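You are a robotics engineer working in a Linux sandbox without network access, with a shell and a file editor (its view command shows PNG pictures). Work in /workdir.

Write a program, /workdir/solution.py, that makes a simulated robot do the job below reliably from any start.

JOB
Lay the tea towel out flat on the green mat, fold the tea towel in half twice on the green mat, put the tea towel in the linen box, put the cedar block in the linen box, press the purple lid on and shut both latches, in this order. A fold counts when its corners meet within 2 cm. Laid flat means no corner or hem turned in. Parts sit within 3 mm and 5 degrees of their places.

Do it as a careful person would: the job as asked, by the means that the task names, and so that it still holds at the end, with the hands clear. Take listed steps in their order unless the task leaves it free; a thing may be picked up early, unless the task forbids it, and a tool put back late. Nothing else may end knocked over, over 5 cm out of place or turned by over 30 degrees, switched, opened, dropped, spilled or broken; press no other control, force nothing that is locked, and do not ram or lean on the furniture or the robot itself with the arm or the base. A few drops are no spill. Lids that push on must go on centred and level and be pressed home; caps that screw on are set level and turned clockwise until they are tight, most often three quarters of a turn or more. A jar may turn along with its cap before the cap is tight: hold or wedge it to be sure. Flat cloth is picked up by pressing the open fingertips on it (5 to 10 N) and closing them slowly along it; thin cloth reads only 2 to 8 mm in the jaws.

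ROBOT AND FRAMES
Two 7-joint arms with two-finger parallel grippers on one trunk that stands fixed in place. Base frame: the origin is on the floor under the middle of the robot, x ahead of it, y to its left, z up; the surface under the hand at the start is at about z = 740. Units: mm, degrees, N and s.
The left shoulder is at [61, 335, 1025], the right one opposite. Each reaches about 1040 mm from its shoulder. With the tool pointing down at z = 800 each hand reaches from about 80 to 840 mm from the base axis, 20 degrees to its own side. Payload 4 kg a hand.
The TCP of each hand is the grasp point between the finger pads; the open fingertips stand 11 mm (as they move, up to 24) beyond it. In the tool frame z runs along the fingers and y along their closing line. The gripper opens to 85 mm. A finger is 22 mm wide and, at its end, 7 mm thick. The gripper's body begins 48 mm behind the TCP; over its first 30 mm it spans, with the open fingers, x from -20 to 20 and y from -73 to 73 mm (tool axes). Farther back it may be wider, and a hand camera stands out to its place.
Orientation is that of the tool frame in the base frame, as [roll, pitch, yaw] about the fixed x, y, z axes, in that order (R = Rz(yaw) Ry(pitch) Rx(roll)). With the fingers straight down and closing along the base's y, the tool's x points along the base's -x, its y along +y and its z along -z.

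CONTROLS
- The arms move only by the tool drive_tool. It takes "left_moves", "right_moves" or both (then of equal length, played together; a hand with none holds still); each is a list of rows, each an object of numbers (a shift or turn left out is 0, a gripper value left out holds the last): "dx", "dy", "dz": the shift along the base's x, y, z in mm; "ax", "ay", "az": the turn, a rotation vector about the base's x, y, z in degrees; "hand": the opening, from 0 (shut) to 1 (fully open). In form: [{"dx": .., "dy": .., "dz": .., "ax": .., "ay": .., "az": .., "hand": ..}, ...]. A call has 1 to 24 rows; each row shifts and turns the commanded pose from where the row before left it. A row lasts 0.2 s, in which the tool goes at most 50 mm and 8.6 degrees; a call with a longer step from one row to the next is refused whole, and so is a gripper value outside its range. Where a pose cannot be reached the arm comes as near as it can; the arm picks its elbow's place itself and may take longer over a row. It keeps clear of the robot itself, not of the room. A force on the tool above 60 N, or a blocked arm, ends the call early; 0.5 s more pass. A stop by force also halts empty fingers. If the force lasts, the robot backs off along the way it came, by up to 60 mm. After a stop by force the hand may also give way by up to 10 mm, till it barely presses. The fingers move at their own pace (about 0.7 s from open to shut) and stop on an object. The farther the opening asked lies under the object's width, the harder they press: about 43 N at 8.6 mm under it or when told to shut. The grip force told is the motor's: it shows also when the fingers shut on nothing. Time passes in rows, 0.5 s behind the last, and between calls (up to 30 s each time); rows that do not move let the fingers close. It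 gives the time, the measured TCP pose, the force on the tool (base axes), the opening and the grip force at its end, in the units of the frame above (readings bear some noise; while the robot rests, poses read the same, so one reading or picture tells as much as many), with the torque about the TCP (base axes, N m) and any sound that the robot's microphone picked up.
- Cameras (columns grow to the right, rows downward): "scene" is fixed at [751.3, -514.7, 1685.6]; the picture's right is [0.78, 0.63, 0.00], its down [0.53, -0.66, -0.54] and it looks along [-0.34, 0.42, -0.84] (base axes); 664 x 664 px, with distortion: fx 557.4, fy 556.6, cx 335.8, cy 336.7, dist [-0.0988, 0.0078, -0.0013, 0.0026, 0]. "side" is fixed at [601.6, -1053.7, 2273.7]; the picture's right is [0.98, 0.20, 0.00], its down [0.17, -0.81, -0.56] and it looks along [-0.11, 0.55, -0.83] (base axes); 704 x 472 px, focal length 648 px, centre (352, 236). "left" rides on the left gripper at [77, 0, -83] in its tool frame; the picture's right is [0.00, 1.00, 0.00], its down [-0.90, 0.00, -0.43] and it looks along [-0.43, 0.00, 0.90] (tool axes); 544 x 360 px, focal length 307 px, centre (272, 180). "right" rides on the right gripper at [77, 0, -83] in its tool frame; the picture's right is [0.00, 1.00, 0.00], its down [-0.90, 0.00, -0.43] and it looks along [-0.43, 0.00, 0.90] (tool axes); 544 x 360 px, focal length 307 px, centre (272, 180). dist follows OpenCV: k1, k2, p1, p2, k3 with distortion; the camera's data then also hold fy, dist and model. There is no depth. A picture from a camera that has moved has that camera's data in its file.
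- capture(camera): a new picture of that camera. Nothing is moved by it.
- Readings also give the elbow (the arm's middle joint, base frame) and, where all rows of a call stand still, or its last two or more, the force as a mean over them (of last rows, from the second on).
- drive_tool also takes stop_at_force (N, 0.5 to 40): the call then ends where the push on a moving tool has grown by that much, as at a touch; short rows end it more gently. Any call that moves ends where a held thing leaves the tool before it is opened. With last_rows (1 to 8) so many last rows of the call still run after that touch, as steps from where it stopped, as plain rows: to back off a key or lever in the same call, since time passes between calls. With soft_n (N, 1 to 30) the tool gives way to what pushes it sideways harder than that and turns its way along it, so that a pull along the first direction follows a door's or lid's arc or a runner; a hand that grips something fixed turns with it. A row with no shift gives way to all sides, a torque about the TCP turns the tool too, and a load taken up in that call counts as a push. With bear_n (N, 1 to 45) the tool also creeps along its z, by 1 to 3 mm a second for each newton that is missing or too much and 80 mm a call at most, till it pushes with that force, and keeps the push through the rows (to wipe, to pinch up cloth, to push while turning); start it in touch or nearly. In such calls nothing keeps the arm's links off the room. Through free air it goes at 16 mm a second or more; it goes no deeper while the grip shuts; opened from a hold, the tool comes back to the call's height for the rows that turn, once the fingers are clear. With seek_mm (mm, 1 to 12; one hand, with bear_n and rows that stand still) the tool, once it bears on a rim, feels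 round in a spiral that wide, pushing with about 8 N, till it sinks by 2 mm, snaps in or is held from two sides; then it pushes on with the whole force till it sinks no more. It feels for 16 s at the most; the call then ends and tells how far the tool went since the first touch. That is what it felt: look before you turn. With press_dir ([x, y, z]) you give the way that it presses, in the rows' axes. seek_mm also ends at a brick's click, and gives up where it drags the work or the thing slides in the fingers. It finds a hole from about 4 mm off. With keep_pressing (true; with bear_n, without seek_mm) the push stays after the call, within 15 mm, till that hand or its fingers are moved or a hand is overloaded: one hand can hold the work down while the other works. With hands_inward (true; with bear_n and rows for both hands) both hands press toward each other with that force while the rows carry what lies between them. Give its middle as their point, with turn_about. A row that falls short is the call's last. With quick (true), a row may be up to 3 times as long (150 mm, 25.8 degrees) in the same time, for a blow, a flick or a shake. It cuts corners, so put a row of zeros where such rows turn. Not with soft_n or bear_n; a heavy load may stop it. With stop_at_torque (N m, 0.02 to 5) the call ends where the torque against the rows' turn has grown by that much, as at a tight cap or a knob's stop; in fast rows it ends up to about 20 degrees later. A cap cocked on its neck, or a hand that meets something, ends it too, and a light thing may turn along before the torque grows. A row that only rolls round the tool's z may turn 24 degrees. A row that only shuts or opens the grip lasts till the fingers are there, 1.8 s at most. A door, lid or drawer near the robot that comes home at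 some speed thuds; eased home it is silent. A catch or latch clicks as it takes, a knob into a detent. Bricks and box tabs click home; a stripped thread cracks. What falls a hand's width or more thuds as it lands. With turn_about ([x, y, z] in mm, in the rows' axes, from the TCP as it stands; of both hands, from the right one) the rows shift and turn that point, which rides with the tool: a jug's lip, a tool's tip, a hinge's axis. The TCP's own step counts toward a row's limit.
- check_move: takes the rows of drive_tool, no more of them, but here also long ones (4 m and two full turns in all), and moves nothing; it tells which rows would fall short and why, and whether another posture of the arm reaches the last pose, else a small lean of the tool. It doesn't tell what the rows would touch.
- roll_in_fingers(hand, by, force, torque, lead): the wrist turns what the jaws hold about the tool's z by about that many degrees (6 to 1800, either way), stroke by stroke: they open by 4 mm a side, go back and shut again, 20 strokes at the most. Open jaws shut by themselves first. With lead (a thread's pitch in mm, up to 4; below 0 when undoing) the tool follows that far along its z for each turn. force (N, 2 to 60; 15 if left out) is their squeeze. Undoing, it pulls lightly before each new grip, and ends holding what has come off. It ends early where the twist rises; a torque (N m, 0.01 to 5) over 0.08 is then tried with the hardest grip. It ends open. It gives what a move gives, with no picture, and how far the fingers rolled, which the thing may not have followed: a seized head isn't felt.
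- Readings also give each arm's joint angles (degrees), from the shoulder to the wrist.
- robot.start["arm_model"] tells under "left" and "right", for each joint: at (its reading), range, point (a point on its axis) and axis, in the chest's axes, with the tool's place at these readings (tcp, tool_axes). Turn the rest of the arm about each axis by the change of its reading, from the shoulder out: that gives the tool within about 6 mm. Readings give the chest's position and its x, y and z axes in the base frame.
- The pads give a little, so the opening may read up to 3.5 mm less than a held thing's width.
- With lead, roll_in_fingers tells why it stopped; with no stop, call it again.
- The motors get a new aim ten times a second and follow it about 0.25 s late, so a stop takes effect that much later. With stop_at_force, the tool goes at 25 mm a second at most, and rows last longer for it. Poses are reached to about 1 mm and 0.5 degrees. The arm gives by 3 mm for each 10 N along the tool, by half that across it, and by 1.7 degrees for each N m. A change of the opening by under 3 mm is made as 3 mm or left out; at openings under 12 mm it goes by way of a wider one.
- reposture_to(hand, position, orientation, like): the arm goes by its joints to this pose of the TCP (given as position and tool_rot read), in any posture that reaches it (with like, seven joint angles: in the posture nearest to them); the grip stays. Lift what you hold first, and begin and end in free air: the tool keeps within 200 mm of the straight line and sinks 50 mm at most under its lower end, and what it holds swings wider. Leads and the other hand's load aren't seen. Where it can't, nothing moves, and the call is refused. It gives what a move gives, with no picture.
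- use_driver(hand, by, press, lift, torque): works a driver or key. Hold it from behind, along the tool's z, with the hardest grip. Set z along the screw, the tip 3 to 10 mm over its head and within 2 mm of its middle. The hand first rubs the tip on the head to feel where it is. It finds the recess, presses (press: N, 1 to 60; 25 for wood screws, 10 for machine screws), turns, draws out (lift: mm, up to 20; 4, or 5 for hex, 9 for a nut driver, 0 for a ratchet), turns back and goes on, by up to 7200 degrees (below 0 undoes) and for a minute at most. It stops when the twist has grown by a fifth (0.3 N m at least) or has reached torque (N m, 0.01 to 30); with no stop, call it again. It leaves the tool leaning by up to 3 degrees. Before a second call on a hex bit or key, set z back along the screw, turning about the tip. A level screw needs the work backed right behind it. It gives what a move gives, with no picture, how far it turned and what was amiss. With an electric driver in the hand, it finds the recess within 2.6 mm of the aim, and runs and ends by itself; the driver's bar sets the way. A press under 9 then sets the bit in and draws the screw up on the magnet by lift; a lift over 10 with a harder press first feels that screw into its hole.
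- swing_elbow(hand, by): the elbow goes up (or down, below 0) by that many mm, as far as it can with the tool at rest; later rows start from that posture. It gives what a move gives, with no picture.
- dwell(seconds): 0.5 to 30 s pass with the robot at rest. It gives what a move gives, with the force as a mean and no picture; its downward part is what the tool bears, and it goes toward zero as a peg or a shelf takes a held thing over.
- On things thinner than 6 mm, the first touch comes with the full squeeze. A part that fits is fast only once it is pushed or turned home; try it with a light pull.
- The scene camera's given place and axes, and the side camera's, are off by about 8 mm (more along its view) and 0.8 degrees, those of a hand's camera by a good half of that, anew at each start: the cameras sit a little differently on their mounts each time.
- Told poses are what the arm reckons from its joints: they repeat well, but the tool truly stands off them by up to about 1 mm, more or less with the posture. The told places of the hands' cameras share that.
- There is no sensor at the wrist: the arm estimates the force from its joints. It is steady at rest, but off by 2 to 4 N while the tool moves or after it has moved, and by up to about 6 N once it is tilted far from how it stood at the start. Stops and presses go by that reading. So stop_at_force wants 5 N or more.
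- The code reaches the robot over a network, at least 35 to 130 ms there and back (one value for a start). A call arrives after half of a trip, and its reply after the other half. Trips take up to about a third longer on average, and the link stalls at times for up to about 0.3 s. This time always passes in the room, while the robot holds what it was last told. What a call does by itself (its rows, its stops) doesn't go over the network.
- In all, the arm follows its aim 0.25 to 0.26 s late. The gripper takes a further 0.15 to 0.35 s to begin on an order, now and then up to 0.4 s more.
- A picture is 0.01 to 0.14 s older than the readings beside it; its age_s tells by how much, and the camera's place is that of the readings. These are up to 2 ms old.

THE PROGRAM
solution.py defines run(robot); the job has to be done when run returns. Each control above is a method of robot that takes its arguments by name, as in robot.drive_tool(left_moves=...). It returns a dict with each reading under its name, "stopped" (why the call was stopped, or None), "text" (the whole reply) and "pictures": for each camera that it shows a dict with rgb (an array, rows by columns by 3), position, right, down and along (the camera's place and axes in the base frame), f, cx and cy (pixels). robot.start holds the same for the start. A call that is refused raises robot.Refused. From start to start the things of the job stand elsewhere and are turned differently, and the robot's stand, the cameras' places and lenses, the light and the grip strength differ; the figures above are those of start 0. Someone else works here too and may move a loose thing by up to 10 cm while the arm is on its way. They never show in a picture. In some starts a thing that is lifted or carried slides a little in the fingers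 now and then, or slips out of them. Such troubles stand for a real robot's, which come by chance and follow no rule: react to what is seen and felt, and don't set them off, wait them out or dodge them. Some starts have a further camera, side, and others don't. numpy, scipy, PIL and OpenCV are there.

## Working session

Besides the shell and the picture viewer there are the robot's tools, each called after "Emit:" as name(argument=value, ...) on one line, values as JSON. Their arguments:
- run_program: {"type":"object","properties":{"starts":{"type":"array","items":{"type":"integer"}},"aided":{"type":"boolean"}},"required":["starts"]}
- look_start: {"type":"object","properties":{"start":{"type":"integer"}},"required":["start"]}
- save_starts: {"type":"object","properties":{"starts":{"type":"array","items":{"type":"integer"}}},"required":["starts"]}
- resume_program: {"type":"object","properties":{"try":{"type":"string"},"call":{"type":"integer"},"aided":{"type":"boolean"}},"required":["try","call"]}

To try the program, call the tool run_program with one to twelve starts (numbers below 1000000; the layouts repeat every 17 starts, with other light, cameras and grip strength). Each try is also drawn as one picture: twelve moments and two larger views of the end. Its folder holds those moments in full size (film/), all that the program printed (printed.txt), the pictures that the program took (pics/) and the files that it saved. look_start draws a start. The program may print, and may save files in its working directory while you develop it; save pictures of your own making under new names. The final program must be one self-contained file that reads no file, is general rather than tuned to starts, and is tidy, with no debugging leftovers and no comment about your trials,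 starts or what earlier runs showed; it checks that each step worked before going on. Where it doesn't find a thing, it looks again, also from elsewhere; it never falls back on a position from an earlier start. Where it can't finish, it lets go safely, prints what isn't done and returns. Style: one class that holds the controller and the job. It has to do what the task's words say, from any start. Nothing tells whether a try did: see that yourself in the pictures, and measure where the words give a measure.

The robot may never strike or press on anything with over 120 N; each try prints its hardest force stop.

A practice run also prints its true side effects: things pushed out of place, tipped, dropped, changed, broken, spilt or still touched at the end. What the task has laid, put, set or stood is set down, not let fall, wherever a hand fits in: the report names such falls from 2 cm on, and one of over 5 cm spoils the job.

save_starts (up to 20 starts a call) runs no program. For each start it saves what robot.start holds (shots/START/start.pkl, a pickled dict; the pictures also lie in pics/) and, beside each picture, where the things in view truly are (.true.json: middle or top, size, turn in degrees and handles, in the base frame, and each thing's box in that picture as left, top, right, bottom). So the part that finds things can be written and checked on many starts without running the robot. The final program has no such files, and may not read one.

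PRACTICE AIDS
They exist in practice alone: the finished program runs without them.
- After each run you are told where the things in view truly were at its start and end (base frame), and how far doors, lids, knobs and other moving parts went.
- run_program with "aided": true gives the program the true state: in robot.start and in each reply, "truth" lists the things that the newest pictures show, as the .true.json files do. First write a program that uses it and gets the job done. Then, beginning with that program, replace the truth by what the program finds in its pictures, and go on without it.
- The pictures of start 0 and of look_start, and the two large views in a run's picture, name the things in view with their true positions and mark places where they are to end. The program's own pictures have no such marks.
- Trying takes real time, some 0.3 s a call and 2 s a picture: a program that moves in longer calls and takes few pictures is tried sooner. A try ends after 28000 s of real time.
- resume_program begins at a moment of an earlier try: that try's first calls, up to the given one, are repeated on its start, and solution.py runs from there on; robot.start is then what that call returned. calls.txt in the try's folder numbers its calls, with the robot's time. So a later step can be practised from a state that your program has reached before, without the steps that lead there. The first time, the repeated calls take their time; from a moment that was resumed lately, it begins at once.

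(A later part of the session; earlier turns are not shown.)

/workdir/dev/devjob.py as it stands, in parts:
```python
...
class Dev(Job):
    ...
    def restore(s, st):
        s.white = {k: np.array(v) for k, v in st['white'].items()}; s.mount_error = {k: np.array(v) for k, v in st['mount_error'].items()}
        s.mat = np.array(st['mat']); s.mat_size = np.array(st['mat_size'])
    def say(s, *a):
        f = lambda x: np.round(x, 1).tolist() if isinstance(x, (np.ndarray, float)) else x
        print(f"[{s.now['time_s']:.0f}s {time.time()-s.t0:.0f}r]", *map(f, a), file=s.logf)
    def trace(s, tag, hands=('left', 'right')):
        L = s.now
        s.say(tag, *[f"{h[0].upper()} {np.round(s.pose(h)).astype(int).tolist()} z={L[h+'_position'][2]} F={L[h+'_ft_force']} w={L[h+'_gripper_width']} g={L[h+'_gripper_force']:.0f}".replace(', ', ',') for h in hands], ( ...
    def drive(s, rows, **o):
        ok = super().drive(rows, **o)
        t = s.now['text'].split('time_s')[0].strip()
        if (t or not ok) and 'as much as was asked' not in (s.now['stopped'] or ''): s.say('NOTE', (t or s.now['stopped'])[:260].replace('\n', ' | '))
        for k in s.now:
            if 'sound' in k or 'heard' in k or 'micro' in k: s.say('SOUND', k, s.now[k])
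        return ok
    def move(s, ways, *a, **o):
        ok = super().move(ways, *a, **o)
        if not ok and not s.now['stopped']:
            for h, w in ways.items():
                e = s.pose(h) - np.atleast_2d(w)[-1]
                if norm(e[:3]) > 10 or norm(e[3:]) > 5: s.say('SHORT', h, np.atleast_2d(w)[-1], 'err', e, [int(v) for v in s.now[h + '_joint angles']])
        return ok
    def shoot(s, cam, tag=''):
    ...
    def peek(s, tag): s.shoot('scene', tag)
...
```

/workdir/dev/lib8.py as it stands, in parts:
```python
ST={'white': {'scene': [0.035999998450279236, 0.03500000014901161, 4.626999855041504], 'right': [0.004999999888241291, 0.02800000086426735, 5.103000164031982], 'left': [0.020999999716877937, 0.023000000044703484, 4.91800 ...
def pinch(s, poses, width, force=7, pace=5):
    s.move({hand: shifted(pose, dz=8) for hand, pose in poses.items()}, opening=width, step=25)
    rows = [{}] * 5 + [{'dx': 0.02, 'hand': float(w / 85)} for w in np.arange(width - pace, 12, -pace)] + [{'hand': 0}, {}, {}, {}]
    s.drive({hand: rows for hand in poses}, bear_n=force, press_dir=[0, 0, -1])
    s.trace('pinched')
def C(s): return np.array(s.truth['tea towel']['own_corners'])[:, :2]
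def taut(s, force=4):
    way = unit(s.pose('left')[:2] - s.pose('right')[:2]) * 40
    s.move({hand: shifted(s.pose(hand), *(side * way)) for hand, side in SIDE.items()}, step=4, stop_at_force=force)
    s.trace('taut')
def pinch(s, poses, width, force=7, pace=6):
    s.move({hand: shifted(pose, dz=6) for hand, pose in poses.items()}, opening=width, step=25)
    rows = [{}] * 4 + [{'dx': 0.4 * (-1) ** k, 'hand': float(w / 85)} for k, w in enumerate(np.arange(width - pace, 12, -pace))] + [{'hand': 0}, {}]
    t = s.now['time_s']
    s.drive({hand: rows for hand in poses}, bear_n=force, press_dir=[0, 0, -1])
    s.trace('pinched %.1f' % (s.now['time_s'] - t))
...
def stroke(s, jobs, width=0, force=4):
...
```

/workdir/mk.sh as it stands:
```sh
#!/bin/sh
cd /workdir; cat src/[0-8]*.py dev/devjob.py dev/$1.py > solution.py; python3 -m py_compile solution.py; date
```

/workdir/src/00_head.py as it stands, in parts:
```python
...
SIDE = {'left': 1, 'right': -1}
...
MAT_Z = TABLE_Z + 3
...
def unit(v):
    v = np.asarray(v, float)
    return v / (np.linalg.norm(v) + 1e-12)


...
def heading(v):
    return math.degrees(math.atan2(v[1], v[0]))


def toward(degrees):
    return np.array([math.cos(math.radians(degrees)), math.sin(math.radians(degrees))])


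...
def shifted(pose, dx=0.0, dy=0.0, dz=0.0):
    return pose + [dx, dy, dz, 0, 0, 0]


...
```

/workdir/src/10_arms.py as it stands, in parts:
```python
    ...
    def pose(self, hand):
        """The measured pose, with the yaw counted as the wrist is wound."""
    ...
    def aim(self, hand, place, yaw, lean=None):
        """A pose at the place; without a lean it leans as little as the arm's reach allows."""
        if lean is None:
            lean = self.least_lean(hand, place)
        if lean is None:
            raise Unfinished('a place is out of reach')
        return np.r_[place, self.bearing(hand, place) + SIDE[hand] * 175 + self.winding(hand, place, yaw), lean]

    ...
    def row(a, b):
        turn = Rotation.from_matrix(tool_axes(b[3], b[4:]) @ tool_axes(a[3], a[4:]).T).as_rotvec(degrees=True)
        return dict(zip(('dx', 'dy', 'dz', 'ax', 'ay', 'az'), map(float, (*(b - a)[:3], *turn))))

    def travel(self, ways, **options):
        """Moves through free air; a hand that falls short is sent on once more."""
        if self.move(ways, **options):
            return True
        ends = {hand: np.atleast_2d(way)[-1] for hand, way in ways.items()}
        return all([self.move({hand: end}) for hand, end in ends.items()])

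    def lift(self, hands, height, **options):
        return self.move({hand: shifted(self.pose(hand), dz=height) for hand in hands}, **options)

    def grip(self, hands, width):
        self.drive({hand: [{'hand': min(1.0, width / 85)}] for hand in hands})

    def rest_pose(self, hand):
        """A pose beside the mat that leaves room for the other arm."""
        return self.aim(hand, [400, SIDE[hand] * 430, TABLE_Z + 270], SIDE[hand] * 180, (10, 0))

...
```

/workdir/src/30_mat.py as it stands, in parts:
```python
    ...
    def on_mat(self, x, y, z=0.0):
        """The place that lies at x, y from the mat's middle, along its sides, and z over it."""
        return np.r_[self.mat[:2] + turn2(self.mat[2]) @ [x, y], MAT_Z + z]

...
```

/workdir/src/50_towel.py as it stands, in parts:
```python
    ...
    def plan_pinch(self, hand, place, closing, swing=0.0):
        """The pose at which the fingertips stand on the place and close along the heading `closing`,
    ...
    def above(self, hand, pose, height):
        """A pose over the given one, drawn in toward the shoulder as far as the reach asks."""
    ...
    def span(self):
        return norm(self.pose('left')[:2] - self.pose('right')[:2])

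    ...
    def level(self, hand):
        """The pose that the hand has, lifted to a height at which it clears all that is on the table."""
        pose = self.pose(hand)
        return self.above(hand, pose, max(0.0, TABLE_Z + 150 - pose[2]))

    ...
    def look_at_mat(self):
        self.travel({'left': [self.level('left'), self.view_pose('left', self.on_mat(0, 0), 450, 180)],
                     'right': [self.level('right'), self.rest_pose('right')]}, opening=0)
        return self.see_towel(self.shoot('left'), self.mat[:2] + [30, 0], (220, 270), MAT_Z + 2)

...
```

View /workdir/v/a.png

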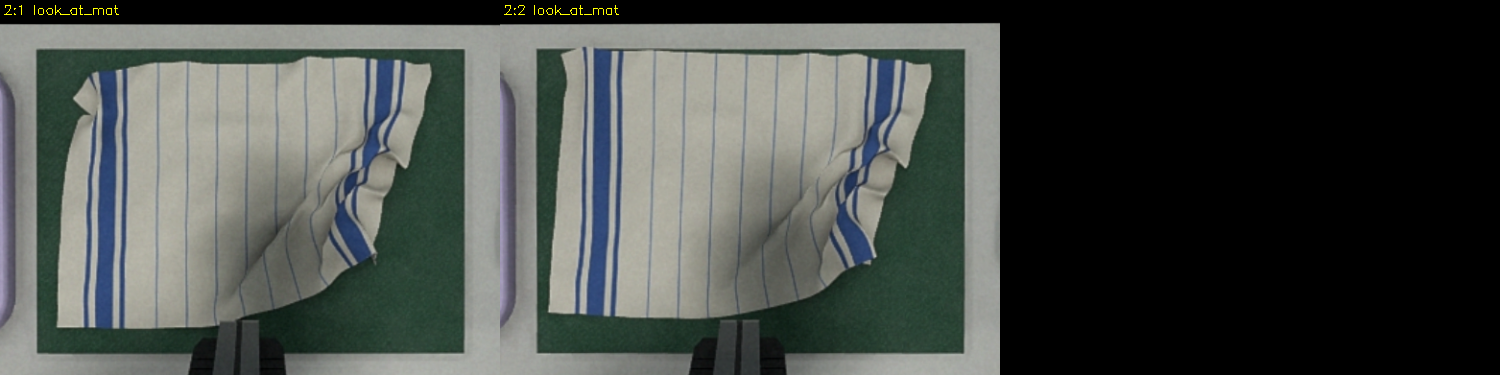

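```bash
cd /workdir
cat >> dev/lib8.py <<'E'
def pairat(s, yaws, head, span, x, y, z):
    out = {}
    for h, side in SIDE.items():
        q = np.array([x, y]) + side * span / 2 * toward(head)
        out[h] = s.aim(h, s.on_mat(*q, z + 24), yaws[h]); out[h][3] = yaws[h]
    return out
def course(s, yaws, head, span, pts, **o):
    st = [pairat(s, yaws, head, span, *p) for p in pts]
    return s.move({h: [q[h] for q in st] for h in SIDE}, **o)
E
cat dev/lib8.py > dev/e13.py; cat >> dev/e13.py <<'E'
def run(robot):
    s = Dev(robot); s.restore(ST)
    try:
        I = np.array([[314, 237], [321, -150], [598, -150], [590, 243.]]); c = np.array([[0, 0], [0, 0], [593, -150], [579, 210.]])
        D = np.array([[1, -1], [1, 1], [-1, 1], [-1, -1]]) / 2 ** .5
        stroke(s, {h: (c[k] + D[k] * 11, I[k] + D[k] * 9) for h, k in (('left', 3), ('right', 2))}, 0, 5)
        s.look_at_mat(); c = C(s); poses = {}; yaws = {}
        for h, a, b, o in (('left', 3, 2, 0), ('right', 0, 1, 3)):
            e1 = unit(c[b] - c[a]); e2 = np.array([e1[1], -e1[0]]); e2 *= np.sign(e2 @ (c[o] - c[a]))
            poses[h] = s.plan_pinch(h, np.r_[(c[a] + c[b]) / 2 + e2 * 13, 745], heading(e1)); yaws[h] = poses[h][3]
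        s.say(poses['left'], poses['right'])
        s.travel({'left': [s.level('left'), s.above('left', poses['left'], 130)]}, opening=44)
        s.travel({'right': [s.level('right'), s.above('right', poses['right'], 130)]}, opening=44)
        pinch(s, poses, 44)
        course(s, yaws, 0, s.span(), [(0, 30, 190), (0, 95, 215)], step=30)
        taut(s); span = s.span() - 4; s.peek('drape')
        course(s, yaws, 0, span, [(0, 45, 180), (0, -30, 115), (0, -110, 40), (0, -140, 8)], step=25)
        s.grip(SIDE, 20)
        s.move({h: [shifted(s.pose(h), 0, -6, 10), shifted(s.pose(h), 0, -15, 60)] for h in SIDE}, step=15)
        s.travel({'right': [s.level('right'), s.rest_pose('right')]})
        s.look_at_mat(); c = C(s)
        x = c[:, 0].mean()
        poses = {'left': s.plan_pinch('left', np.r_[x, c[:, 1].mean() - 13, 745], 90), 'right': s.plan_pinch('right', np.r_[x, 30 - 158 + 13, 745], 90)}
        yaws = {h: p[3] for h, p in poses.items()}; y = (poses['left'][1] + poses['right'][1]) / 2 - 30
        s.travel({h: [s.level(h), s.above(h, p, 130)] for h, p in poses.items()}, opening=46)
        pinch(s, poses, 46); s.shoot('left'); s.shoot('right')
        course(s, yaws, 90, s.span(), [(-20, y, 140), (-80, y, 160)], step=30)
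        taut(s); span = s.span() - 4; s.peek('drape')
        course(s, yaws, 90, span, [(-40, y, 125), (15, y, 72), (60, y, 30), (80, y, 10)], step=25)
        s.grip(SIDE, 24)
        s.move({h: [shifted(s.pose(h), 6, 0, 10), shifted(s.pose(h), 15, 0, 60)] for h in SIDE}, step=15)
        s.look_at_mat()
    except Exception:
        import traceback; s.say(traceback.format_exc())
E
./mk.sh e13
```

```text
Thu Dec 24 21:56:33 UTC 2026
```

Emit:
resume_program(try="008_start2", call=99, aided=true)

```text
start 2: the program ran to its end; ended at 302 s after 31 calls; force stops 0; side effects: none; picture: runs/013_start2/film.png
truly, at the start (base frame, mm): tea towel middle [727.0, -22.0, 760.0], its own corners [[772.0, 93.0, 742.0], [671.0, -14.0, 742.0], [683.0, -144.0, 741.0], [844.0, 28.0, 741.0]], 24% lying open; green mat top [440.0, 30.0, 743.0], turned -90.0 degrees; linen box top [475.0, -318.0, 744.0], turned -180.0 degrees; cedar block middle [697.0, 237.0, 749.0], turned -26.0 degrees; linen box lid middle [440.0, 388.0, 749.0], turned -180.0 degrees; linen box middle [475.0, -318.0, 775.0], turned -180.0 degrees; linen box right latch middle [312.0, -318.0, 784.0], turned to 118.0 degrees (shut 0.0, open 120.0); linen box left latch middle [639.0, -318.0, 784.0], turned to 118.0 degrees (shut 0.0, open 120.0); tennis ball middle [699.0, -259.0, 778.0], turned 104.0 degrees
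truly, at the end (base frame, mm): tea towel middle [465.0, -63.0, 751.0], its own corners [[390.0, 79.0, 749.0], [318.0, -114.0, 744.0], [489.0, -107.0, 744.0], [474.0, 71.0, 746.0]], 42% lying open; green mat top [440.0, 30.0, 743.0], turned -90.0 degrees; linen box top [474.0, -332.0, 744.0], turned 174.0 degrees; cedar block middle [697.0, 237.0, 749.0], turned -26.0 degrees; linen box lid middle [440.0, 388.0, 749.0], turned -180.0 degrees; linen box middle [474.0, -332.0, 775.0], turned 174.0 degrees; linen box right latch middle [312.0, -316.0, 784.0], turned to 118.2 degrees (shut 0.0, open 120.0); linen box left latch middle [637.0, -348.0, 784.0], turned to 118.3 degrees (shut 0.0, open 120.0); tennis ball middle [699.0, -259.0, 778.0], turned 104.0 degrees; ball dish middle [699.0, -259.0, 755.0], turned -76.0 degrees
truly, parts that move: linen box right latch turns from 0 (shut) to 120 (open) degrees: 118 at the start, 118 to 118.2 on the way, 118.2 at the end; linen box left latch turns from 0 (shut) to 120 (open) degrees: 118 at the start, 118 to 118.3 on the way, 118.3 at the end
```

```bash
cd /workdir; cut -c1-200 runs/013_start2/log.txt; python3 dev/sh.py 013 all 400 4; tail -1 runs/013_start2/calls.txt
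```

```text
[235s 14r] stroked 2.4 L [585,235,769,160,0,0] z=768.7 F=[-2.2,-1.9,6.5] w=0.0 g=27 R [592,-144,769,-102,0,0] z=769.2 F=[-2.0,-0.5,4.1] w=0.0 g=27 
[240s 23r] cap 1 left look_at_mat [[314,237,748],[321,-150,747],[596,-153,744],[590,234,744]] 1.0 753.0
[240s 23r] [580.0, 40.3, 767.0, 180.9, -0.0, -0.0] [330.5, 43.7, 767.0, -179.0, -0.0, -0.0]
[262s 66r] pinched 12.7 L [581,38,769,181,0,0] z=769.1 F=[-2.0,-1.6,6.8] w=2.8 g=8 R [331,43,769,-179,0,0] z=769.4 F=[-0.6,-1.5,6.8] w=4.1 g=4 
[266s 80r] taut L [568,127,976,181,-1,0] z=976.1 F=[-3.0,0.7,0.4] w=2.8 g=8 R [311,126,979,-179,0,0] z=978.7 F=[2.2,-0.2,0.3] w=2.4 g=34 in row 3 (right hand): the force
[266s 81r] cap 2 scene drape [[295,124,773],[302,117,772],[574,120,770],[569,124,771]] 0.0 970.0
[280s 106r] cap 3 left look_at_mat [[295,71,747],[304,67,744],[578,64,744],[572,71,744]] 0.5 758.0
[289s 122r] pinched 3.4 L [438,47,770,180,0,-1] z=769.5 F=[0.7,-9.8,6.0] w=3.6 g=8 R [438,-109,769,-180,1,1] z=769.3 F=[-2.6,6.4,8.0] w=2.0 g=34 
[289s 123r] cap 4 left run [[303,77,747],[304,67,744],[578,64,744],[565,74,744]] 0.5 762.0
[289s 124r] cap 5 right run [[303,77,747],[304,67,744],[578,64,744],[565,74,744]] 0.5 762.0
[292s 139r] taut L [360,48,925,180,0,0] z=924.9 F=[-0.6,-3.5,1.3] w=2.4 g=34 R [360,-105,923,-180,0,0] z=922.9 F=[-0.5,3.7,0.6] w=2.0 g=34 in row 3 (right hand): the force
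[292s 141r] cap 6 scene drape [[328,81,808],[298,-25,744],[489,-107,744],[377,62,802]] 0.3 914.0
[302s 169r] cap 7 left look_at_mat [[390,79,749],[318,-114,744],[489,-107,744],[474,71,746]] 0.4 780.0
130 302.1 s capture
```

View /workdir/v/a.png

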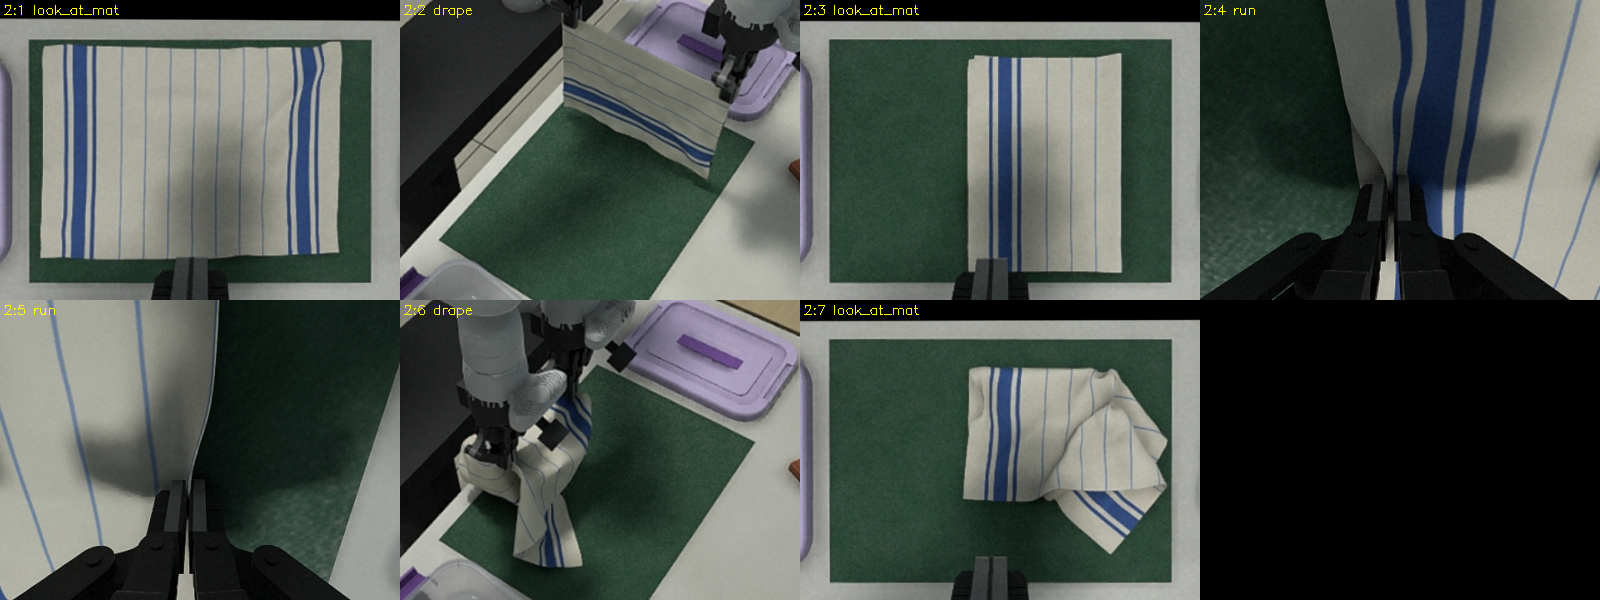

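```bash
cd /workdir && grep -n capture runs/013_start2/calls.txt | tail -8; cat >> dev/lib8.py <<'E'
def sweep_pose(s, h, edge, inward, width, z=MAT_Z, tilt=5, gap=4):
    xy = edge + inward * (width / 2 - gap)
    p = s.plan_pinch(h, np.r_[xy, z + 2], heading(inward))
    p[4:] += inward * tilt; p[:2] -= inward * 22 * math.sin(math.radians(tilt))
    return p
def sweep(s, poses, inward, width, force=7, share=1.0):
    s.move({hand: shifted(pose, dz=6) for hand, pose in poses.items()}, opening=width, step=25)
    t = s.now['time_s']
    s.drive({hand: [{}] * 2 for hand in poses}, bear_n=force, press_dir=[0, 0, -1]); s.trace('down %.1f' % (s.now['time_s'] - t)); t = s.now['time_s']
    ws = list(np.arange(width - 6, 12, -6)) + [0, 0]
    s.drive({h: [{'dx': float(3 * share * inward[h][0]), 'dy': float(3 * share * inward[h][1]), 'hand': float(w / 85)} for w in ws] + [{}] for h in poses}, bear_n=force, press_dir=[0, 0, -1])
    s.trace('pinched %.1f' % (s.now['time_s'] - t))
E
cat dev/lib8.py > dev/e14.py; cat >> dev/e14.py <<'E'
def run(robot):
    s = Dev(robot); s.restore(ST)
    try:
        x = 437
        inw = {'left': np.array([0, -1.]), 'right': np.array([0, 1.])}
        poses = {'left': sweep_pose(s, 'left', np.array([x, 71.]), inw['left'], 46), 'right': sweep_pose(s, 'right', np.array([x, -128.]), inw['right'], 36, tilt=0, gap=6)}
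        yaws = {h: p[3] for h, p in poses.items()}; y = (poses['left'][1] + poses['right'][1]) / 2 - 30
        s.travel({h: [s.level(h), s.above(h, p, 130)] for h, p in poses.items()}, opening=46)
        sweep(s, {'right': poses['right']}, inw, 36, share=0.3)
        sweep(s, {'left': poses['left']}, inw, 46); s.shoot('left'); s.shoot('right')
        course(s, yaws, 90, s.span(), [(-10, y, 60), (-20, y, 140), (-80, y, 160)], step=30)
        taut(s); span = s.span() - 4; s.peek('drape')
        course(s, yaws, 90, span, [(-40, y, 125), (15, y, 72), (60, y, 30), (80, y, 10)], step=25)
        s.grip(SIDE, 24)
        s.move({h: [shifted(s.pose(h), 6, 0, 10), shifted(s.pose(h), 15, 0, 60)] for h in SIDE}, step=15)
        s.look_at_mat()
    except Exception:
        import traceback; s.say(traceback.format_exc())
E
./mk.sh e14
```

```text
99:99 228.6 s capture
104:104 240.1 s capture
111:111 266.4 s capture
117:117 280.4 s capture
121:121 289.0 s capture
122:122 289.1 s capture
125:125 292.6 s capture
130:130 302.1 s capture
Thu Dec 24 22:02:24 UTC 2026
```

Emit:
resume_program(try="013_start2", call=117, aided=true)

```text
start 2: the program ran to its end; ended at 314 s after 17 calls; force stops 0; side effects: none; picture: runs/014_start2/film.png
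truly, at the start (base frame, mm): tea towel middle [727.0, -22.0, 760.0], its own corners [[772.0, 93.0, 742.0], [671.0, -14.0, 742.0], [683.0, -144.0, 741.0], [844.0, 28.0, 741.0]], 24% lying open; green mat top [440.0, 30.0, 743.0], turned -90.0 degrees; linen box top [475.0, -318.0, 744.0], turned -180.0 degrees; cedar block middle [697.0, 237.0, 749.0], turned -26.0 degrees; linen box lid middle [440.0, 388.0, 749.0], turned -180.0 degrees; linen box middle [475.0, -318.0, 775.0], turned -180.0 degrees; linen box right latch middle [312.0, -318.0, 784.0], turned to 118.0 degrees (shut 0.0, open 120.0); linen box left latch middle [639.0, -318.0, 784.0], turned to 118.0 degrees (shut 0.0, open 120.0); tennis ball middle [699.0, -259.0, 778.0], turned 104.0 degrees
truly, at the end (base frame, mm): tea towel middle [476.0, -61.0, 754.0], its own corners [[392.0, 69.0, 750.0], [352.0, -39.0, 744.0], [499.0, -117.0, 744.0], [479.0, 66.0, 744.0]], 37% lying open; green mat top [440.0, 30.0, 743.0], turned -90.0 degrees; linen box top [474.0, -332.0, 744.0], turned 174.0 degrees; cedar block middle [697.0, 237.0, 749.0], turned -26.0 degrees; linen box lid middle [440.0, 388.0, 749.0], turned -180.0 degrees; linen box right latch middle [312.0, -316.0, 784.0], turned to 118.2 degrees (shut 0.0, open 120.0); linen box middle [474.0, -332.0, 775.0], turned 174.0 degrees; linen box left latch middle [637.0, -348.0, 784.0], turned to 118.3 degrees (shut 0.0, open 120.0); tennis ball middle [699.0, -259.0, 778.0], turned 104.0 degrees; ball dish middle [699.0, -259.0, 755.0], turned -76.0 degrees
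truly, parts that move: linen box right latch turns from 0 (shut) to 120 (open) degrees: 118 at the start, 118 to 118.2 on the way, 118.2 at the end; linen box left latch turns from 0 (shut) to 120 (open) degrees: 118 at the start, 118 to 118.3 on the way, 118.3 at the end
```

```bash
cd /workdir; cut -c1-200 runs/014_start2/log.txt; python3 dev/sh.py 014 all 400 4; tail -1 runs/014_start2/calls.txt
```

```text
[288s 9r] down 1.0 L [437,53,896,180,0,-5] z=896.4 F=[-1.1,0.3,1.2] w=46.3 g=0 R [437,-115,768,-180,0,0] z=768.2 F=[-1.6,-2.2,4.4] w=36.0 g=0 
[295s 38r] pinched 7.4 L [437,53,896,180,0,-5] z=896.5 F=[-1.0,0.3,1.4] w=46.3 g=0 R [438,-112,770,-180,0,0] z=769.5 F=[-1.9,-2.7,8.9] w=2.4 g=14 
[298s 50r] down 1.0 L [436,54,770,180,0,-5] z=769.7 F=[-0.8,-0.5,0.8] w=46.3 g=0 R [438,-112,770,-180,0,0] z=769.5 F=[-2.1,-2.8,9.1] w=2.4 g=13 
[300s 61r] pinched 2.2 L [438,34,769,180,0,-5] z=769.2 F=[-1.7,3.9,8.6] w=2.8 g=7 R [438,-112,770,-180,0,0] z=769.5 F=[-1.8,-2.6,8.8] w=2.4 g=12 
[300s 62r] cap 1 left run [[304,68,747],[309,67,744],[574,65,744],[561,69,745]] 0.5 761.0
[300s 63r] cap 2 right run [[304,68,747],[309,67,744],[574,65,744],[561,69,745]] 0.5 761.0
[304s 76r] taut L [360,45,925,180,0,-1] z=925.4 F=[-0.9,-1.7,0.8] w=2.8 g=8 R [360,-106,924,-180,0,0] z=923.6 F=[-1.0,1.2,0.1] w=2.4 g=13 in row 3 (right hand): the force
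[304s 77r] cap 3 scene drape [[294,72,818],[294,-15,744],[494,-117,745],[386,63,809]] 0.3 917.0
[314s 102r] cap 4 left look_at_mat [[392,69,750],[352,-39,744],[499,-117,744],[479,66,744]] 0.4 788.0
134 314.3 s capture
```

View /workdir/v/a.png

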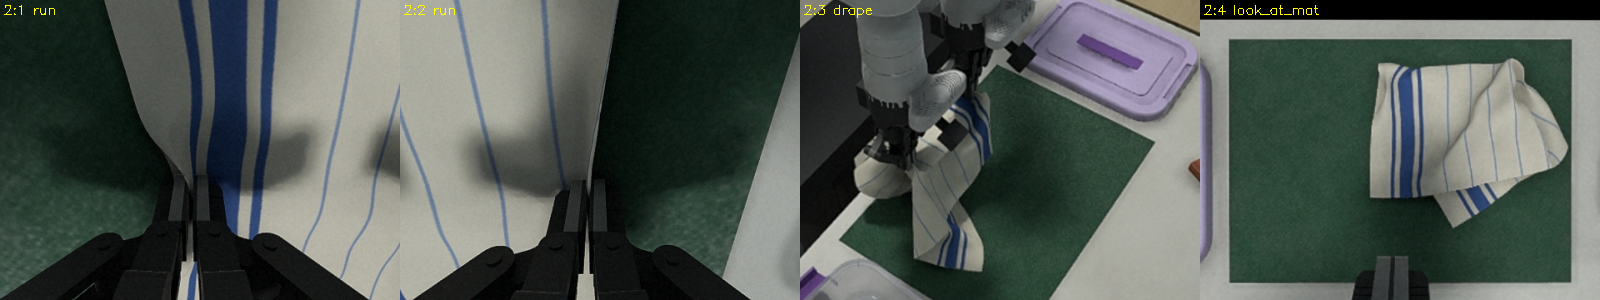

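```bash
cd /workdir && cat dev/lib8.py > dev/e15.py; cat >> dev/e15.py <<'E'
def run(robot):
    s = Dev(robot); s.restore(ST)
    try:
        x = 437
        L = s.aim('left', [x, 71 - 20, 767], 270, (0, 0)); R = s.aim('right', [x, -128 + 13, 768], -270, (0, 0))
        s.travel({'left': [s.level('left'), shifted(L, dz=100), shifted(L, dz=8)]}, opening=44)
        s.drive({'left': [{}] * 4 + [{'dy': -4.}] * 5}, bear_n=5, press_dir=[0, 0, -1]); s.trace('pushed')
        s.lift(['left'], 40); s.shoot('left')
        L = s.aim('left', [x, 66 - 13 + 4, 767], 270, (0, -10))
        poses = {'left': L, 'right': R}
        yaws = {h: p[3] for h, p in poses.items()}; y = (poses['left'][1] + poses['right'][1]) / 2 - 30
        s.travel({'left': shifted(L, dz=40), 'right': [s.level('right'), shifted(R, dz=100)]}, opening=44)
        pinch(s, poses, 44); s.shoot('left'); s.shoot('right')
        course(s, yaws, 90, s.span(), [(-10, y, 60), (-20, y, 140), (-80, y, 160)], step=30)
        taut(s); span = s.span() - 4; s.peek('drape')
        course(s, yaws, 90, span, [(-40, y, 125), (15, y, 72), (60, y, 30), (80, y, 10)], step=25)
        s.grip(SIDE, 24)
        s.move({h: [shifted(s.pose(h), 6, 0, 10), shifted(s.pose(h), 15, 0, 60)] for h in SIDE}, step=15)
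        s.look_at_mat()
    except Exception:
        import traceback; s.say(traceback.format_exc())
E
./mk.sh e15
```

```text
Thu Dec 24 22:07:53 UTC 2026
```

Emit:
resume_program(try="013_start2", call=117, aided=true)

```text
start 2: the program ran to its end; ended at 322 s after 17 calls; force stops 0; side effects: none; picture: runs/015_start2/film.png
truly, at the start (base frame, mm): tea towel middle [727.0, -22.0, 760.0], its own corners [[772.0, 93.0, 742.0], [671.0, -14.0, 742.0], [683.0, -144.0, 741.0], [844.0, 28.0, 741.0]], 24% lying open; green mat top [440.0, 30.0, 743.0], turned -90.0 degrees; linen box top [475.0, -318.0, 744.0], turned -180.0 degrees; cedar block middle [697.0, 237.0, 749.0], turned -26.0 degrees; linen box lid middle [440.0, 388.0, 749.0], turned -180.0 degrees; linen box middle [475.0, -318.0, 775.0], turned -180.0 degrees; linen box right latch middle [312.0, -318.0, 784.0], turned to 118.0 degrees (shut 0.0, open 120.0); linen box left latch middle [639.0, -318.0, 784.0], turned to 118.0 degrees (shut 0.0, open 120.0); tennis ball middle [699.0, -259.0, 778.0], turned 104.0 degrees
truly, at the end (base frame, mm): tea towel middle [451.0, -54.0, 752.0], its own corners [[403.0, 69.0, 747.0], [329.0, -50.0, 744.0], [449.0, -11.0, 744.0], [411.0, 62.0, 744.0]], 33% lying open; green mat top [440.0, 30.0, 743.0], turned -90.0 degrees; linen box top [474.0, -332.0, 744.0], turned 174.0 degrees; cedar block middle [697.0, 237.0, 749.0], turned -26.0 degrees; linen box lid middle [440.0, 388.0, 749.0], turned -180.0 degrees; linen box middle [474.0, -332.0, 775.0], turned 174.0 degrees; linen box right latch middle [312.0, -316.0, 784.0], turned to 118.2 degrees (shut 0.0, open 120.0); linen box left latch middle [637.0,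 -348.0, 784.0], turned to 118.3 degrees (shut 0.0, open 120.0); tennis ball middle [699.0, -259.0, 778.0], turned 104.0 degrees; ball dish middle [699.0, -259.0, 755.0], turned -76.0 degrees
truly, parts that move: linen box right latch turns from 0 (shut) to 120 (open) degrees: 118 at the start, 118 to 118.2 on the way, 118.2 at the end; linen box left latch turns from 0 (shut) to 120 (open) degrees: 118 at the start, 118 to 118.3 on the way, 118.3 at the end
```

```bash
cd /workdir; cut -c1-200 runs/015_start2/log.txt; python3 dev/sh.py 015 all 400 3; tail -1 runs/015_start2/calls.txt
```

```text
[287s 13r] pushed L [438,31,768,270,0,0] z=767.6 F=[-1.4,2.1,4.7] w=44.4 g=0 R [399,-431,1010,-180,10,0] z=1009.6 F=[-0.2,-0.8,-0.2] w=0.0 g=24 
[288s 17r] cap 1 left run [[298,70,748],[304,67,744],[578,64,744],[570,69,745]] 0.5 757.0
[308s 57r] pinched 12.6 L [437,57,770,270,0,-10] z=770.5 F=[-1.8,0.7,6.3] w=4.3 g=6 R [438,-113,770,-270,0,0] z=769.7 F=[-0.9,0.9,6.7] w=6.0 g=25 
[308s 59r] cap 2 left run [[313,64,748],[306,60,744],[575,62,744],[551,69,744]] 0.5 765.0
[308s 60r] cap 3 right run [[313,64,748],[306,60,744],[575,62,744],[551,69,744]] 0.5 765.0
[311s 75r] taut L [362,58,926,270,0,0] z=925.8 F=[-0.7,-2.0,0.7] w=2.4 g=34 R [360,-115,925,-270,0,0] z=924.7 F=[-0.5,1.4,-0.1] w=2.4 g=14 in row 3 (left hand): the force 
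[311s 77r] cap 4 scene drape [[349,70,783],[332,-34,744],[450,-19,744],[371,59,781]] 0.2 917.0
[322s 104r] cap 5 left look_at_mat [[403,69,747],[329,-50,744],[449,-11,744],[411,62,744]] 0.3 779.0
134 321.9 s capture
```

View /workdir/v/a.png

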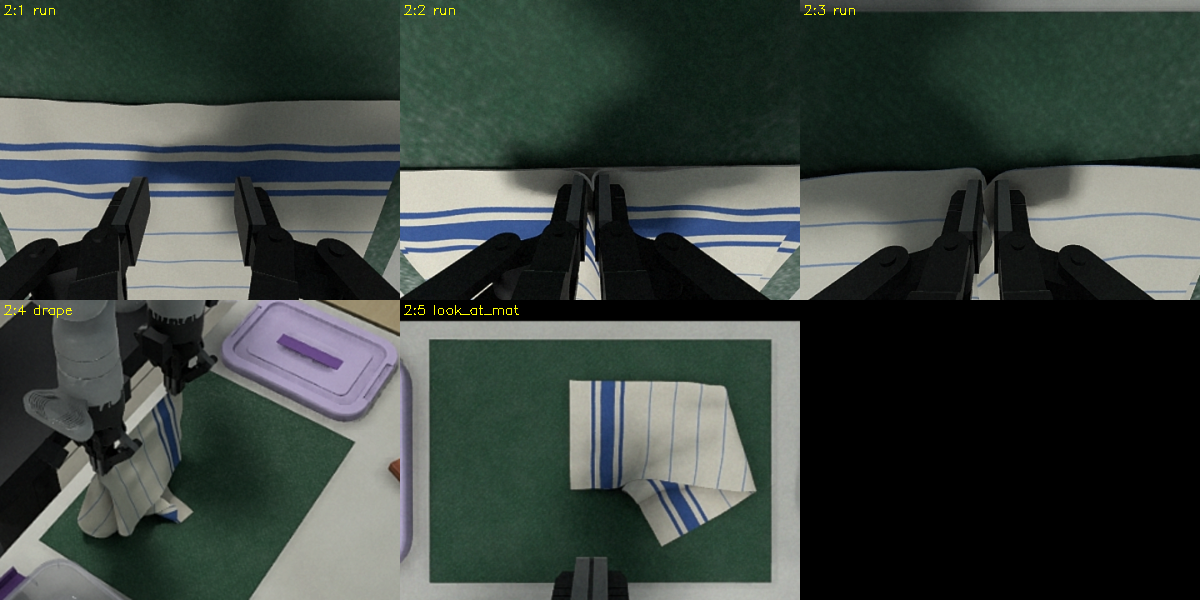

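```bash
cd /workdir && cat >> dev/lib8.py <<'E'
def press(s, hands, force=7):
    t = s.now['time_s']
    s.drive({h: [{}] * 7 for h in hands}, bear_n=force, press_dir=[0, 0, -1]); s.trace('down %.1f' % (s.now['time_s'] - t))
def ext(w): return np.interp(w, (0, 20, 36, 44, 60, 85), (24.1, 23.9, 22.8, 21.8, 19, 11))
def pinch(s, poses, width, force=7):
    s.move({hand: shifted(pose, dz=6) for hand, pose in poses.items()}, opening=width, step=25)
    press(s, poses, force); t = s.now['time_s']
    ws = [width] + list(np.arange(width - 6, 12, -6)) + [0]
    rows = [{'dx': 0.3 * (-1) ** k, 'dz': float(ext(b) - ext(a)), 'hand': float(b / 85)} for k, (a, b) in enumerate(zip(ws, ws[1:]))] + [{}] * 3
    s.drive({hand: rows for hand in poses})
    s.trace('pinched %.1f' % (s.now['time_s'] - t))
E
python3 - <<'E'
s=open('/workdir/dev/e15.py').read()
s=s[s.index('def run('):]
s=s.replace("s.drive({'left': [{}] * 4 + [{'dy': -4.}] * 5}, bear_n=5, press_dir=[0, 0, -1]); s.trace('pushed')","press(s, ['left'], 7); s.drive({'left': [{'dy': -3.}] * 6}); s.trace('pushed')")
open('/workdir/dev/e16.py','w').write(open('/workdir/dev/lib8.py').read()+s)
E
./mk.sh e16
```

```text
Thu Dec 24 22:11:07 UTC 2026
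```

Emit:
resume_program(try="013_start2", call=117, aided=true)

```text
start 2: the program ran to its end; ended at 321 s after 19 calls; force stops 0; side effects: none; picture: runs/016_start2/film.png
truly, at the start (base frame, mm): tea towel middle [727.0, -22.0, 760.0], its own corners [[772.0, 93.0, 742.0], [671.0, -14.0, 742.0], [683.0, -144.0, 741.0], [844.0, 28.0, 741.0]], 24% lying open; green mat top [440.0, 30.0, 743.0], turned -90.0 degrees; linen box top [475.0, -318.0, 744.0], turned -180.0 degrees; cedar block middle [697.0, 237.0, 749.0], turned -26.0 degrees; linen box lid middle [440.0, 388.0, 749.0], turned -180.0 degrees; linen box middle [475.0, -318.0, 775.0], turned -180.0 degrees; linen box right latch middle [312.0, -318.0, 784.0], turned to 118.0 degrees (shut 0.0, open 120.0); linen box left latch middle [639.0, -318.0, 784.0], turned to 118.0 degrees (shut 0.0, open 120.0); tennis ball middle [699.0, -259.0, 778.0], turned 104.0 degrees
truly, at the end (base frame, mm): tea towel middle [449.0, -58.0, 752.0], its own corners [[398.0, 60.0, 747.0], [324.0, -48.0, 744.0], [427.0, 16.0, 744.0], [410.0, 59.0, 744.0]], 34% lying open; green mat top [440.0, 30.0, 743.0], turned -90.0 degrees; linen box top [474.0, -332.0, 744.0], turned 174.0 degrees; cedar block middle [697.0, 237.0, 749.0], turned -26.0 degrees; linen box lid middle [440.0, 388.0, 749.0], turned -180.0 degrees; linen box right latch middle [312.0, -316.0, 784.0], turned to 118.2 degrees (shut 0.0, open 120.0); linen box middle [474.0, -332.0, 775.0], turned 174.0 degrees; linen box left latch middle [637.0, -348.0, 784.0], turned to 118.3 degrees (shut 0.0, open 120.0); tennis ball middle [699.0, -259.0, 778.0], turned 104.0 degrees; ball dish middle [699.0, -259.0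, 755.0], turned -76.0 degrees
truly, parts that move: linen box right latch turns from 0 (shut) to 120 (open) degrees: 118 at the start, 118 to 118.2 on the way, 118.2 at the end; linen box left latch turns from 0 (shut) to 120 (open) degrees: 118 at the start, 118 to 118.3 on the way, 118.3 at the end
```

```bash
cd /workdir; cut -c1-200 runs/016_start2/log.txt; python3 dev/sh.py 016 all 400 3; tail -1 runs/016_start2/calls.txt
```

```text
[288s 9r] down 2.0 L [438,51,768,270,0,0] z=768.0 F=[-1.9,0.1,6.8] w=44.4 g=0 R [399,-431,1010,-180,10,0] z=1009.6 F=[0.5,-0.5,-0.3] w=0.0 g=24 
[290s 15r] pushed L [438,35,768,270,0,0] z=767.5 F=[-1.1,3.3,6.9] w=44.4 g=0 R [399,-431,1010,-180,10,0] z=1009.6 F=[0.6,-0.5,-0.4] w=0.0 g=24 
[290s 17r] cap 1 left run [[299,68,749],[304,67,744],[578,63,744],[569,66,745]] 0.5 754.0
[298s 31r] down 2.0 L [438,57,768,270,0,-10] z=768.5 F=[-1.2,0.0,6.6] w=44.4 g=0 R [437,-115,767,-270,0,0] z=767.2 F=[-1.7,-0.3,7.0] w=43.5 g=0 
[306s 65r] pinched 8.3 L [438,57,771,270,0,-10] z=771.0 F=[-0.9,0.2,5.8] w=3.2 g=4 R [437,-114,770,-270,0,0] z=769.8 F=[-2.0,0.3,6.8] w=6.0 g=27 
[306s 66r] cap 2 left run [[314,63,749],[304,59,744],[578,58,744],[553,65,745]] 0.5 763.0
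[306s 67r] cap 3 right run [[314,63,749],[304,59,744],[578,58,744],[553,65,745]] 0.5 763.0
[310s 80r] taut L [360,60,925,270,0,0] z=925.3 F=[-1.1,-0.5,0.2] w=2.8 g=3 R [361,-119,924,-270,0,0] z=923.8 F=[-0.6,-1.1,-0.2] w=2.4 g=15 in row 3 (right hand): the force
[310s 81r] cap 4 scene drape [[353,57,778],[338,-13,744],[428,12,744],[365,54,779]] 0.1 915.0
[321s 101r] cap 5 left look_at_mat [[398,60,747],[324,-48,744],[427,16,744],[410,59,744]] 0.3 778.0
136 320.8 s capture
```

View /workdir/v/a.png

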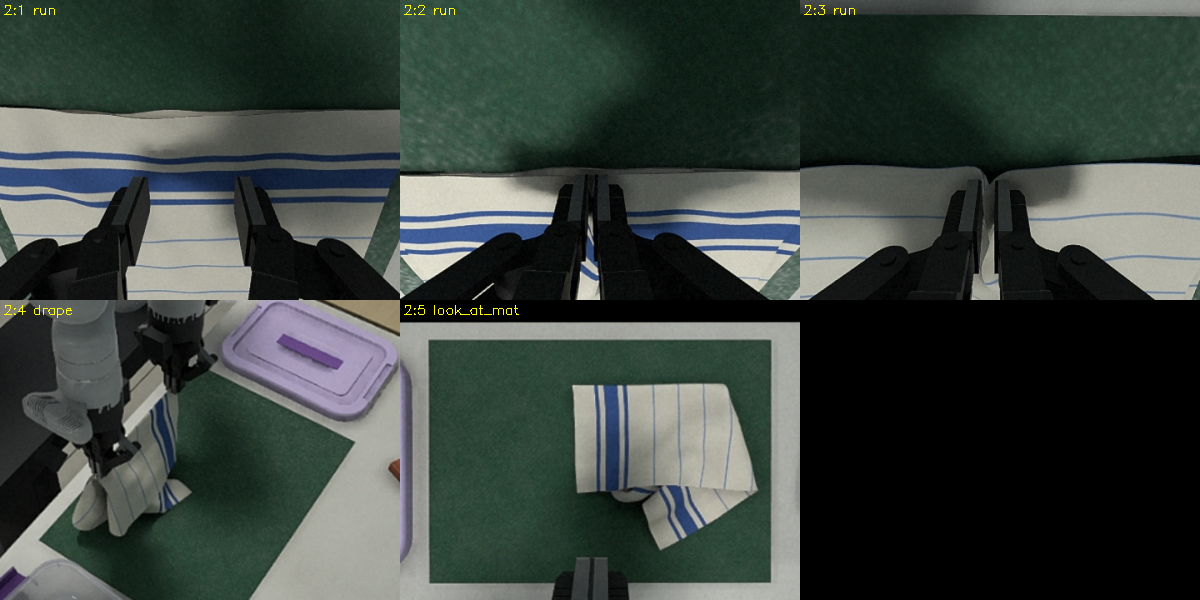

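```bash
cd /workdir && cat >> dev/lib8.py <<'E'
def sweep(s, h, edge, inward, width, step=2.5, force=8, gap=4, share=1.0):
    tilt = lambda w: math.degrees(math.asin(step / (max(w, 14) + 7)))
    base = s.plan_pinch(h, np.r_[edge + inward * (width / 2 - gap), MAT_Z + 2], heading(inward))
    def at(w):
        p = base.copy(); p[4:] += inward * tilt(w)
        p[:2] += inward * ((width - w) / 2 * share - 22 * math.sin(math.radians(tilt(w))))
        p[2] = MAT_Z + ext(w) + step / 2
        return p
    s.travel({h: [s.level(h), s.above(h, at(width), 100), shifted(at(width), dz=6)]}, opening=width)
    press(s, [h], force); t = s.now['time_s']
    ws = [width] + list(np.arange(width - 8, 12, -8)) + [0]
    s.drive({h: [dict(s.row(at(a), at(b)), hand=float(b / 85)) for a, b in zip(ws, ws[1:])] + [{}] * 3})
    s.trace('swept %.1f' % (s.now['time_s'] - t), [h])
E
cat dev/lib8.py > dev/e17.py; cat >> dev/e17.py <<'E'
def run(robot):
    s = Dev(robot); s.restore(ST)
    try:
        for h, edge, inw, w in (('left', (437, 70), (0, -1.), 60), ('right', (297, -30), (1., 0), 46), ('left', (578, -30), (-1., 0), 76)):
            if h == 'right': s.travel({'left': [s.level('left'), s.rest_pose('left')]})
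            sweep(s, h, np.array(edge, float), np.array(inw), w)
            s.lift([h], 60, settle=2); s.trace('lifted', [h]); s.shoot(h); s.peek('up')
            s.lift([h], -55); s.grip([h], w); s.lift([h], 80)
            if h == 'right': s.travel({'right': [s.level('right'), s.rest_pose('right')]})
    except Exception:
        import traceback; s.say(traceback.format_exc())
E
./mk.sh e17
```

```text
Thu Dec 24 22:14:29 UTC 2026
```

Emit:
resume_program(try="013_start2", call=117, aided=true)

```text
start 2: the program ran to its end; ended at 329 s after 29 calls; force stops 0; side effects: none; picture: runs/017_start2/film.png
truly, at the start (base frame, mm): tea towel middle [727.0, -22.0, 760.0], its own corners [[772.0, 93.0, 742.0], [671.0, -14.0, 742.0], [683.0, -144.0, 741.0], [844.0, 28.0, 741.0]], 24% lying open; green mat top [440.0, 30.0, 743.0], turned -90.0 degrees; linen box top [475.0, -318.0, 744.0], turned -180.0 degrees; cedar block middle [697.0, 237.0, 749.0], turned -26.0 degrees; linen box lid middle [440.0, 388.0, 749.0], turned -180.0 degrees; linen box middle [475.0, -318.0, 775.0], turned -180.0 degrees; linen box right latch middle [312.0, -318.0, 784.0], turned to 118.0 degrees (shut 0.0, open 120.0); linen box left latch middle [639.0, -318.0, 784.0], turned to 118.0 degrees (shut 0.0, open 120.0); tennis ball middle [699.0, -259.0, 778.0], turned 104.0 degrees
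truly, at the end (base frame, mm): tea towel middle [442.0, -25.0, 752.0], its own corners [[324.0, 52.0, 753.0], [317.0, 41.0, 744.0], [559.0, 37.0, 744.0], [560.0, 58.0, 744.0]], 39% lying open; green mat top [440.0, 30.0, 743.0], turned -90.0 degrees; linen box top [474.0, -332.0, 744.0], turned 174.0 degrees; cedar block middle [697.0, 237.0, 749.0], turned -26.0 degrees; linen box lid middle [440.0, 388.0, 749.0], turned -180.0 degrees; linen box middle [474.0, -332.0, 775.0], turned 174.0 degrees; linen box right latch middle [312.0, -316.0, 784.0], turned to 118.2 degrees (shut 0.0, open 120.0); tennis ball middle [699.0, -259.0, 778.0], turned 104.0 degrees; ball dish middle [699.0, -259.0, 755.0], turned -76.0 degrees; linen box left latch middle [637.0, -348.0, 784.0], turned to 118.3 degrees (shut 0.0, open 120.0)
truly, parts that move: linen box right latch turns from 0 (shut) to 120 (open) degrees: 118 at the start, 118 to 118.2 on the way, 118.2 at the end; linen box left latch turns from 0 (shut) to 120 (open) degrees: 118 at the start, 118 to 118.3 on the way, 118.3 at the end
```

```bash
cd /workdir; cut -c1-170 runs/017_start2/log.txt; python3 dev/sh.py 017 all 400 2; tail -1 runs/017_start2/calls.txt
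```

```text
[286s 8r] down 2.0 L [438,44,763,180,0,-2] z=763.1 F=[-1.8,1.0,9.2] w=61.2 g=2 R [399,-431,1010,-180,10,0] z=1009.6 F=[-0.8,-0.6,0.7] w=0.0 g=24 
[288s 17r] swept 2.4 L [439,20,768,180,0,-7] z=768.4 F=[0.1,6.0,11.0] w=11.2 g=33 
[290s 22r] lifted L [437,17,825,180,0,-7] z=825.1 F=[-0.8,0.5,1.4] w=10.8 g=33 
[290s 23r] cap 1 left run [[328,70,753],[326,64,752],[562,66,744],[525,67,744]] 0.5 819.0
[290s 24r] cap 2 scene up [[328,70,753],[326,64,752],[562,66,744],[525,68,744]] 0.5 819.0
[303s 45r] down 2.0 L [400,430,1011,180,10,0] z=1010.6 F=[-0.4,-0.2,1.1] w=60.8 g=0 R [315,-30,766,-90,3,0] z=766.0 F=[-0.2,-1.9,7.9] w=46.8 g=2 
[305s 52r] swept 2.2 R [334,-29,769,-90,7,0] z=768.8 F=[-6.3,-1.2,10.5] w=3.2 g=34 
[307s 59r] lifted R [336,-31,825,-90,7,0] z=824.8 F=[-0.4,-0.5,-0.2] w=3.2 g=34 
[307s 60r] cap 3 right run [[323,27,753],[322,2,756],[568,65,744],[547,75,744]] 0.4 820.0
[307s 62r] cap 4 scene up [[323,29,754],[324,1,755],[568,65,744],[547,75,744]] 0.4 820.0
[320s 89r] down 2.0 L [546,-30,758,90,-1,0] z=758.3 F=[-1.8,1.8,8.0] w=77.6 g=3 R [400,-430,1010,-180,10,0] z=1010.0 F=[0.1,-0.8,0.1] w=45.6 g=0 
[323s 97r] swept 2.8 L [508,-30,769,90,-7,0] z=768.6 F=[-3.6,1.7,9.1] w=4.1 g=34 
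[325s 105r] lifted L [509,-29,825,90,-7,0] z=824.8 F=[-0.9,0.9,0.9] w=4.1 g=34 
[325s 106r] cap 5 left run [[325,52,754],[317,41,744],[552,31,781],[551,46,790]] 0.4 836.0
[325s 108r] cap 6 scene up [[325,52,754],[317,41,744],[553,31,782],[551,46,790]] 0.4 836.0
146 328.9 s drive_tool
```

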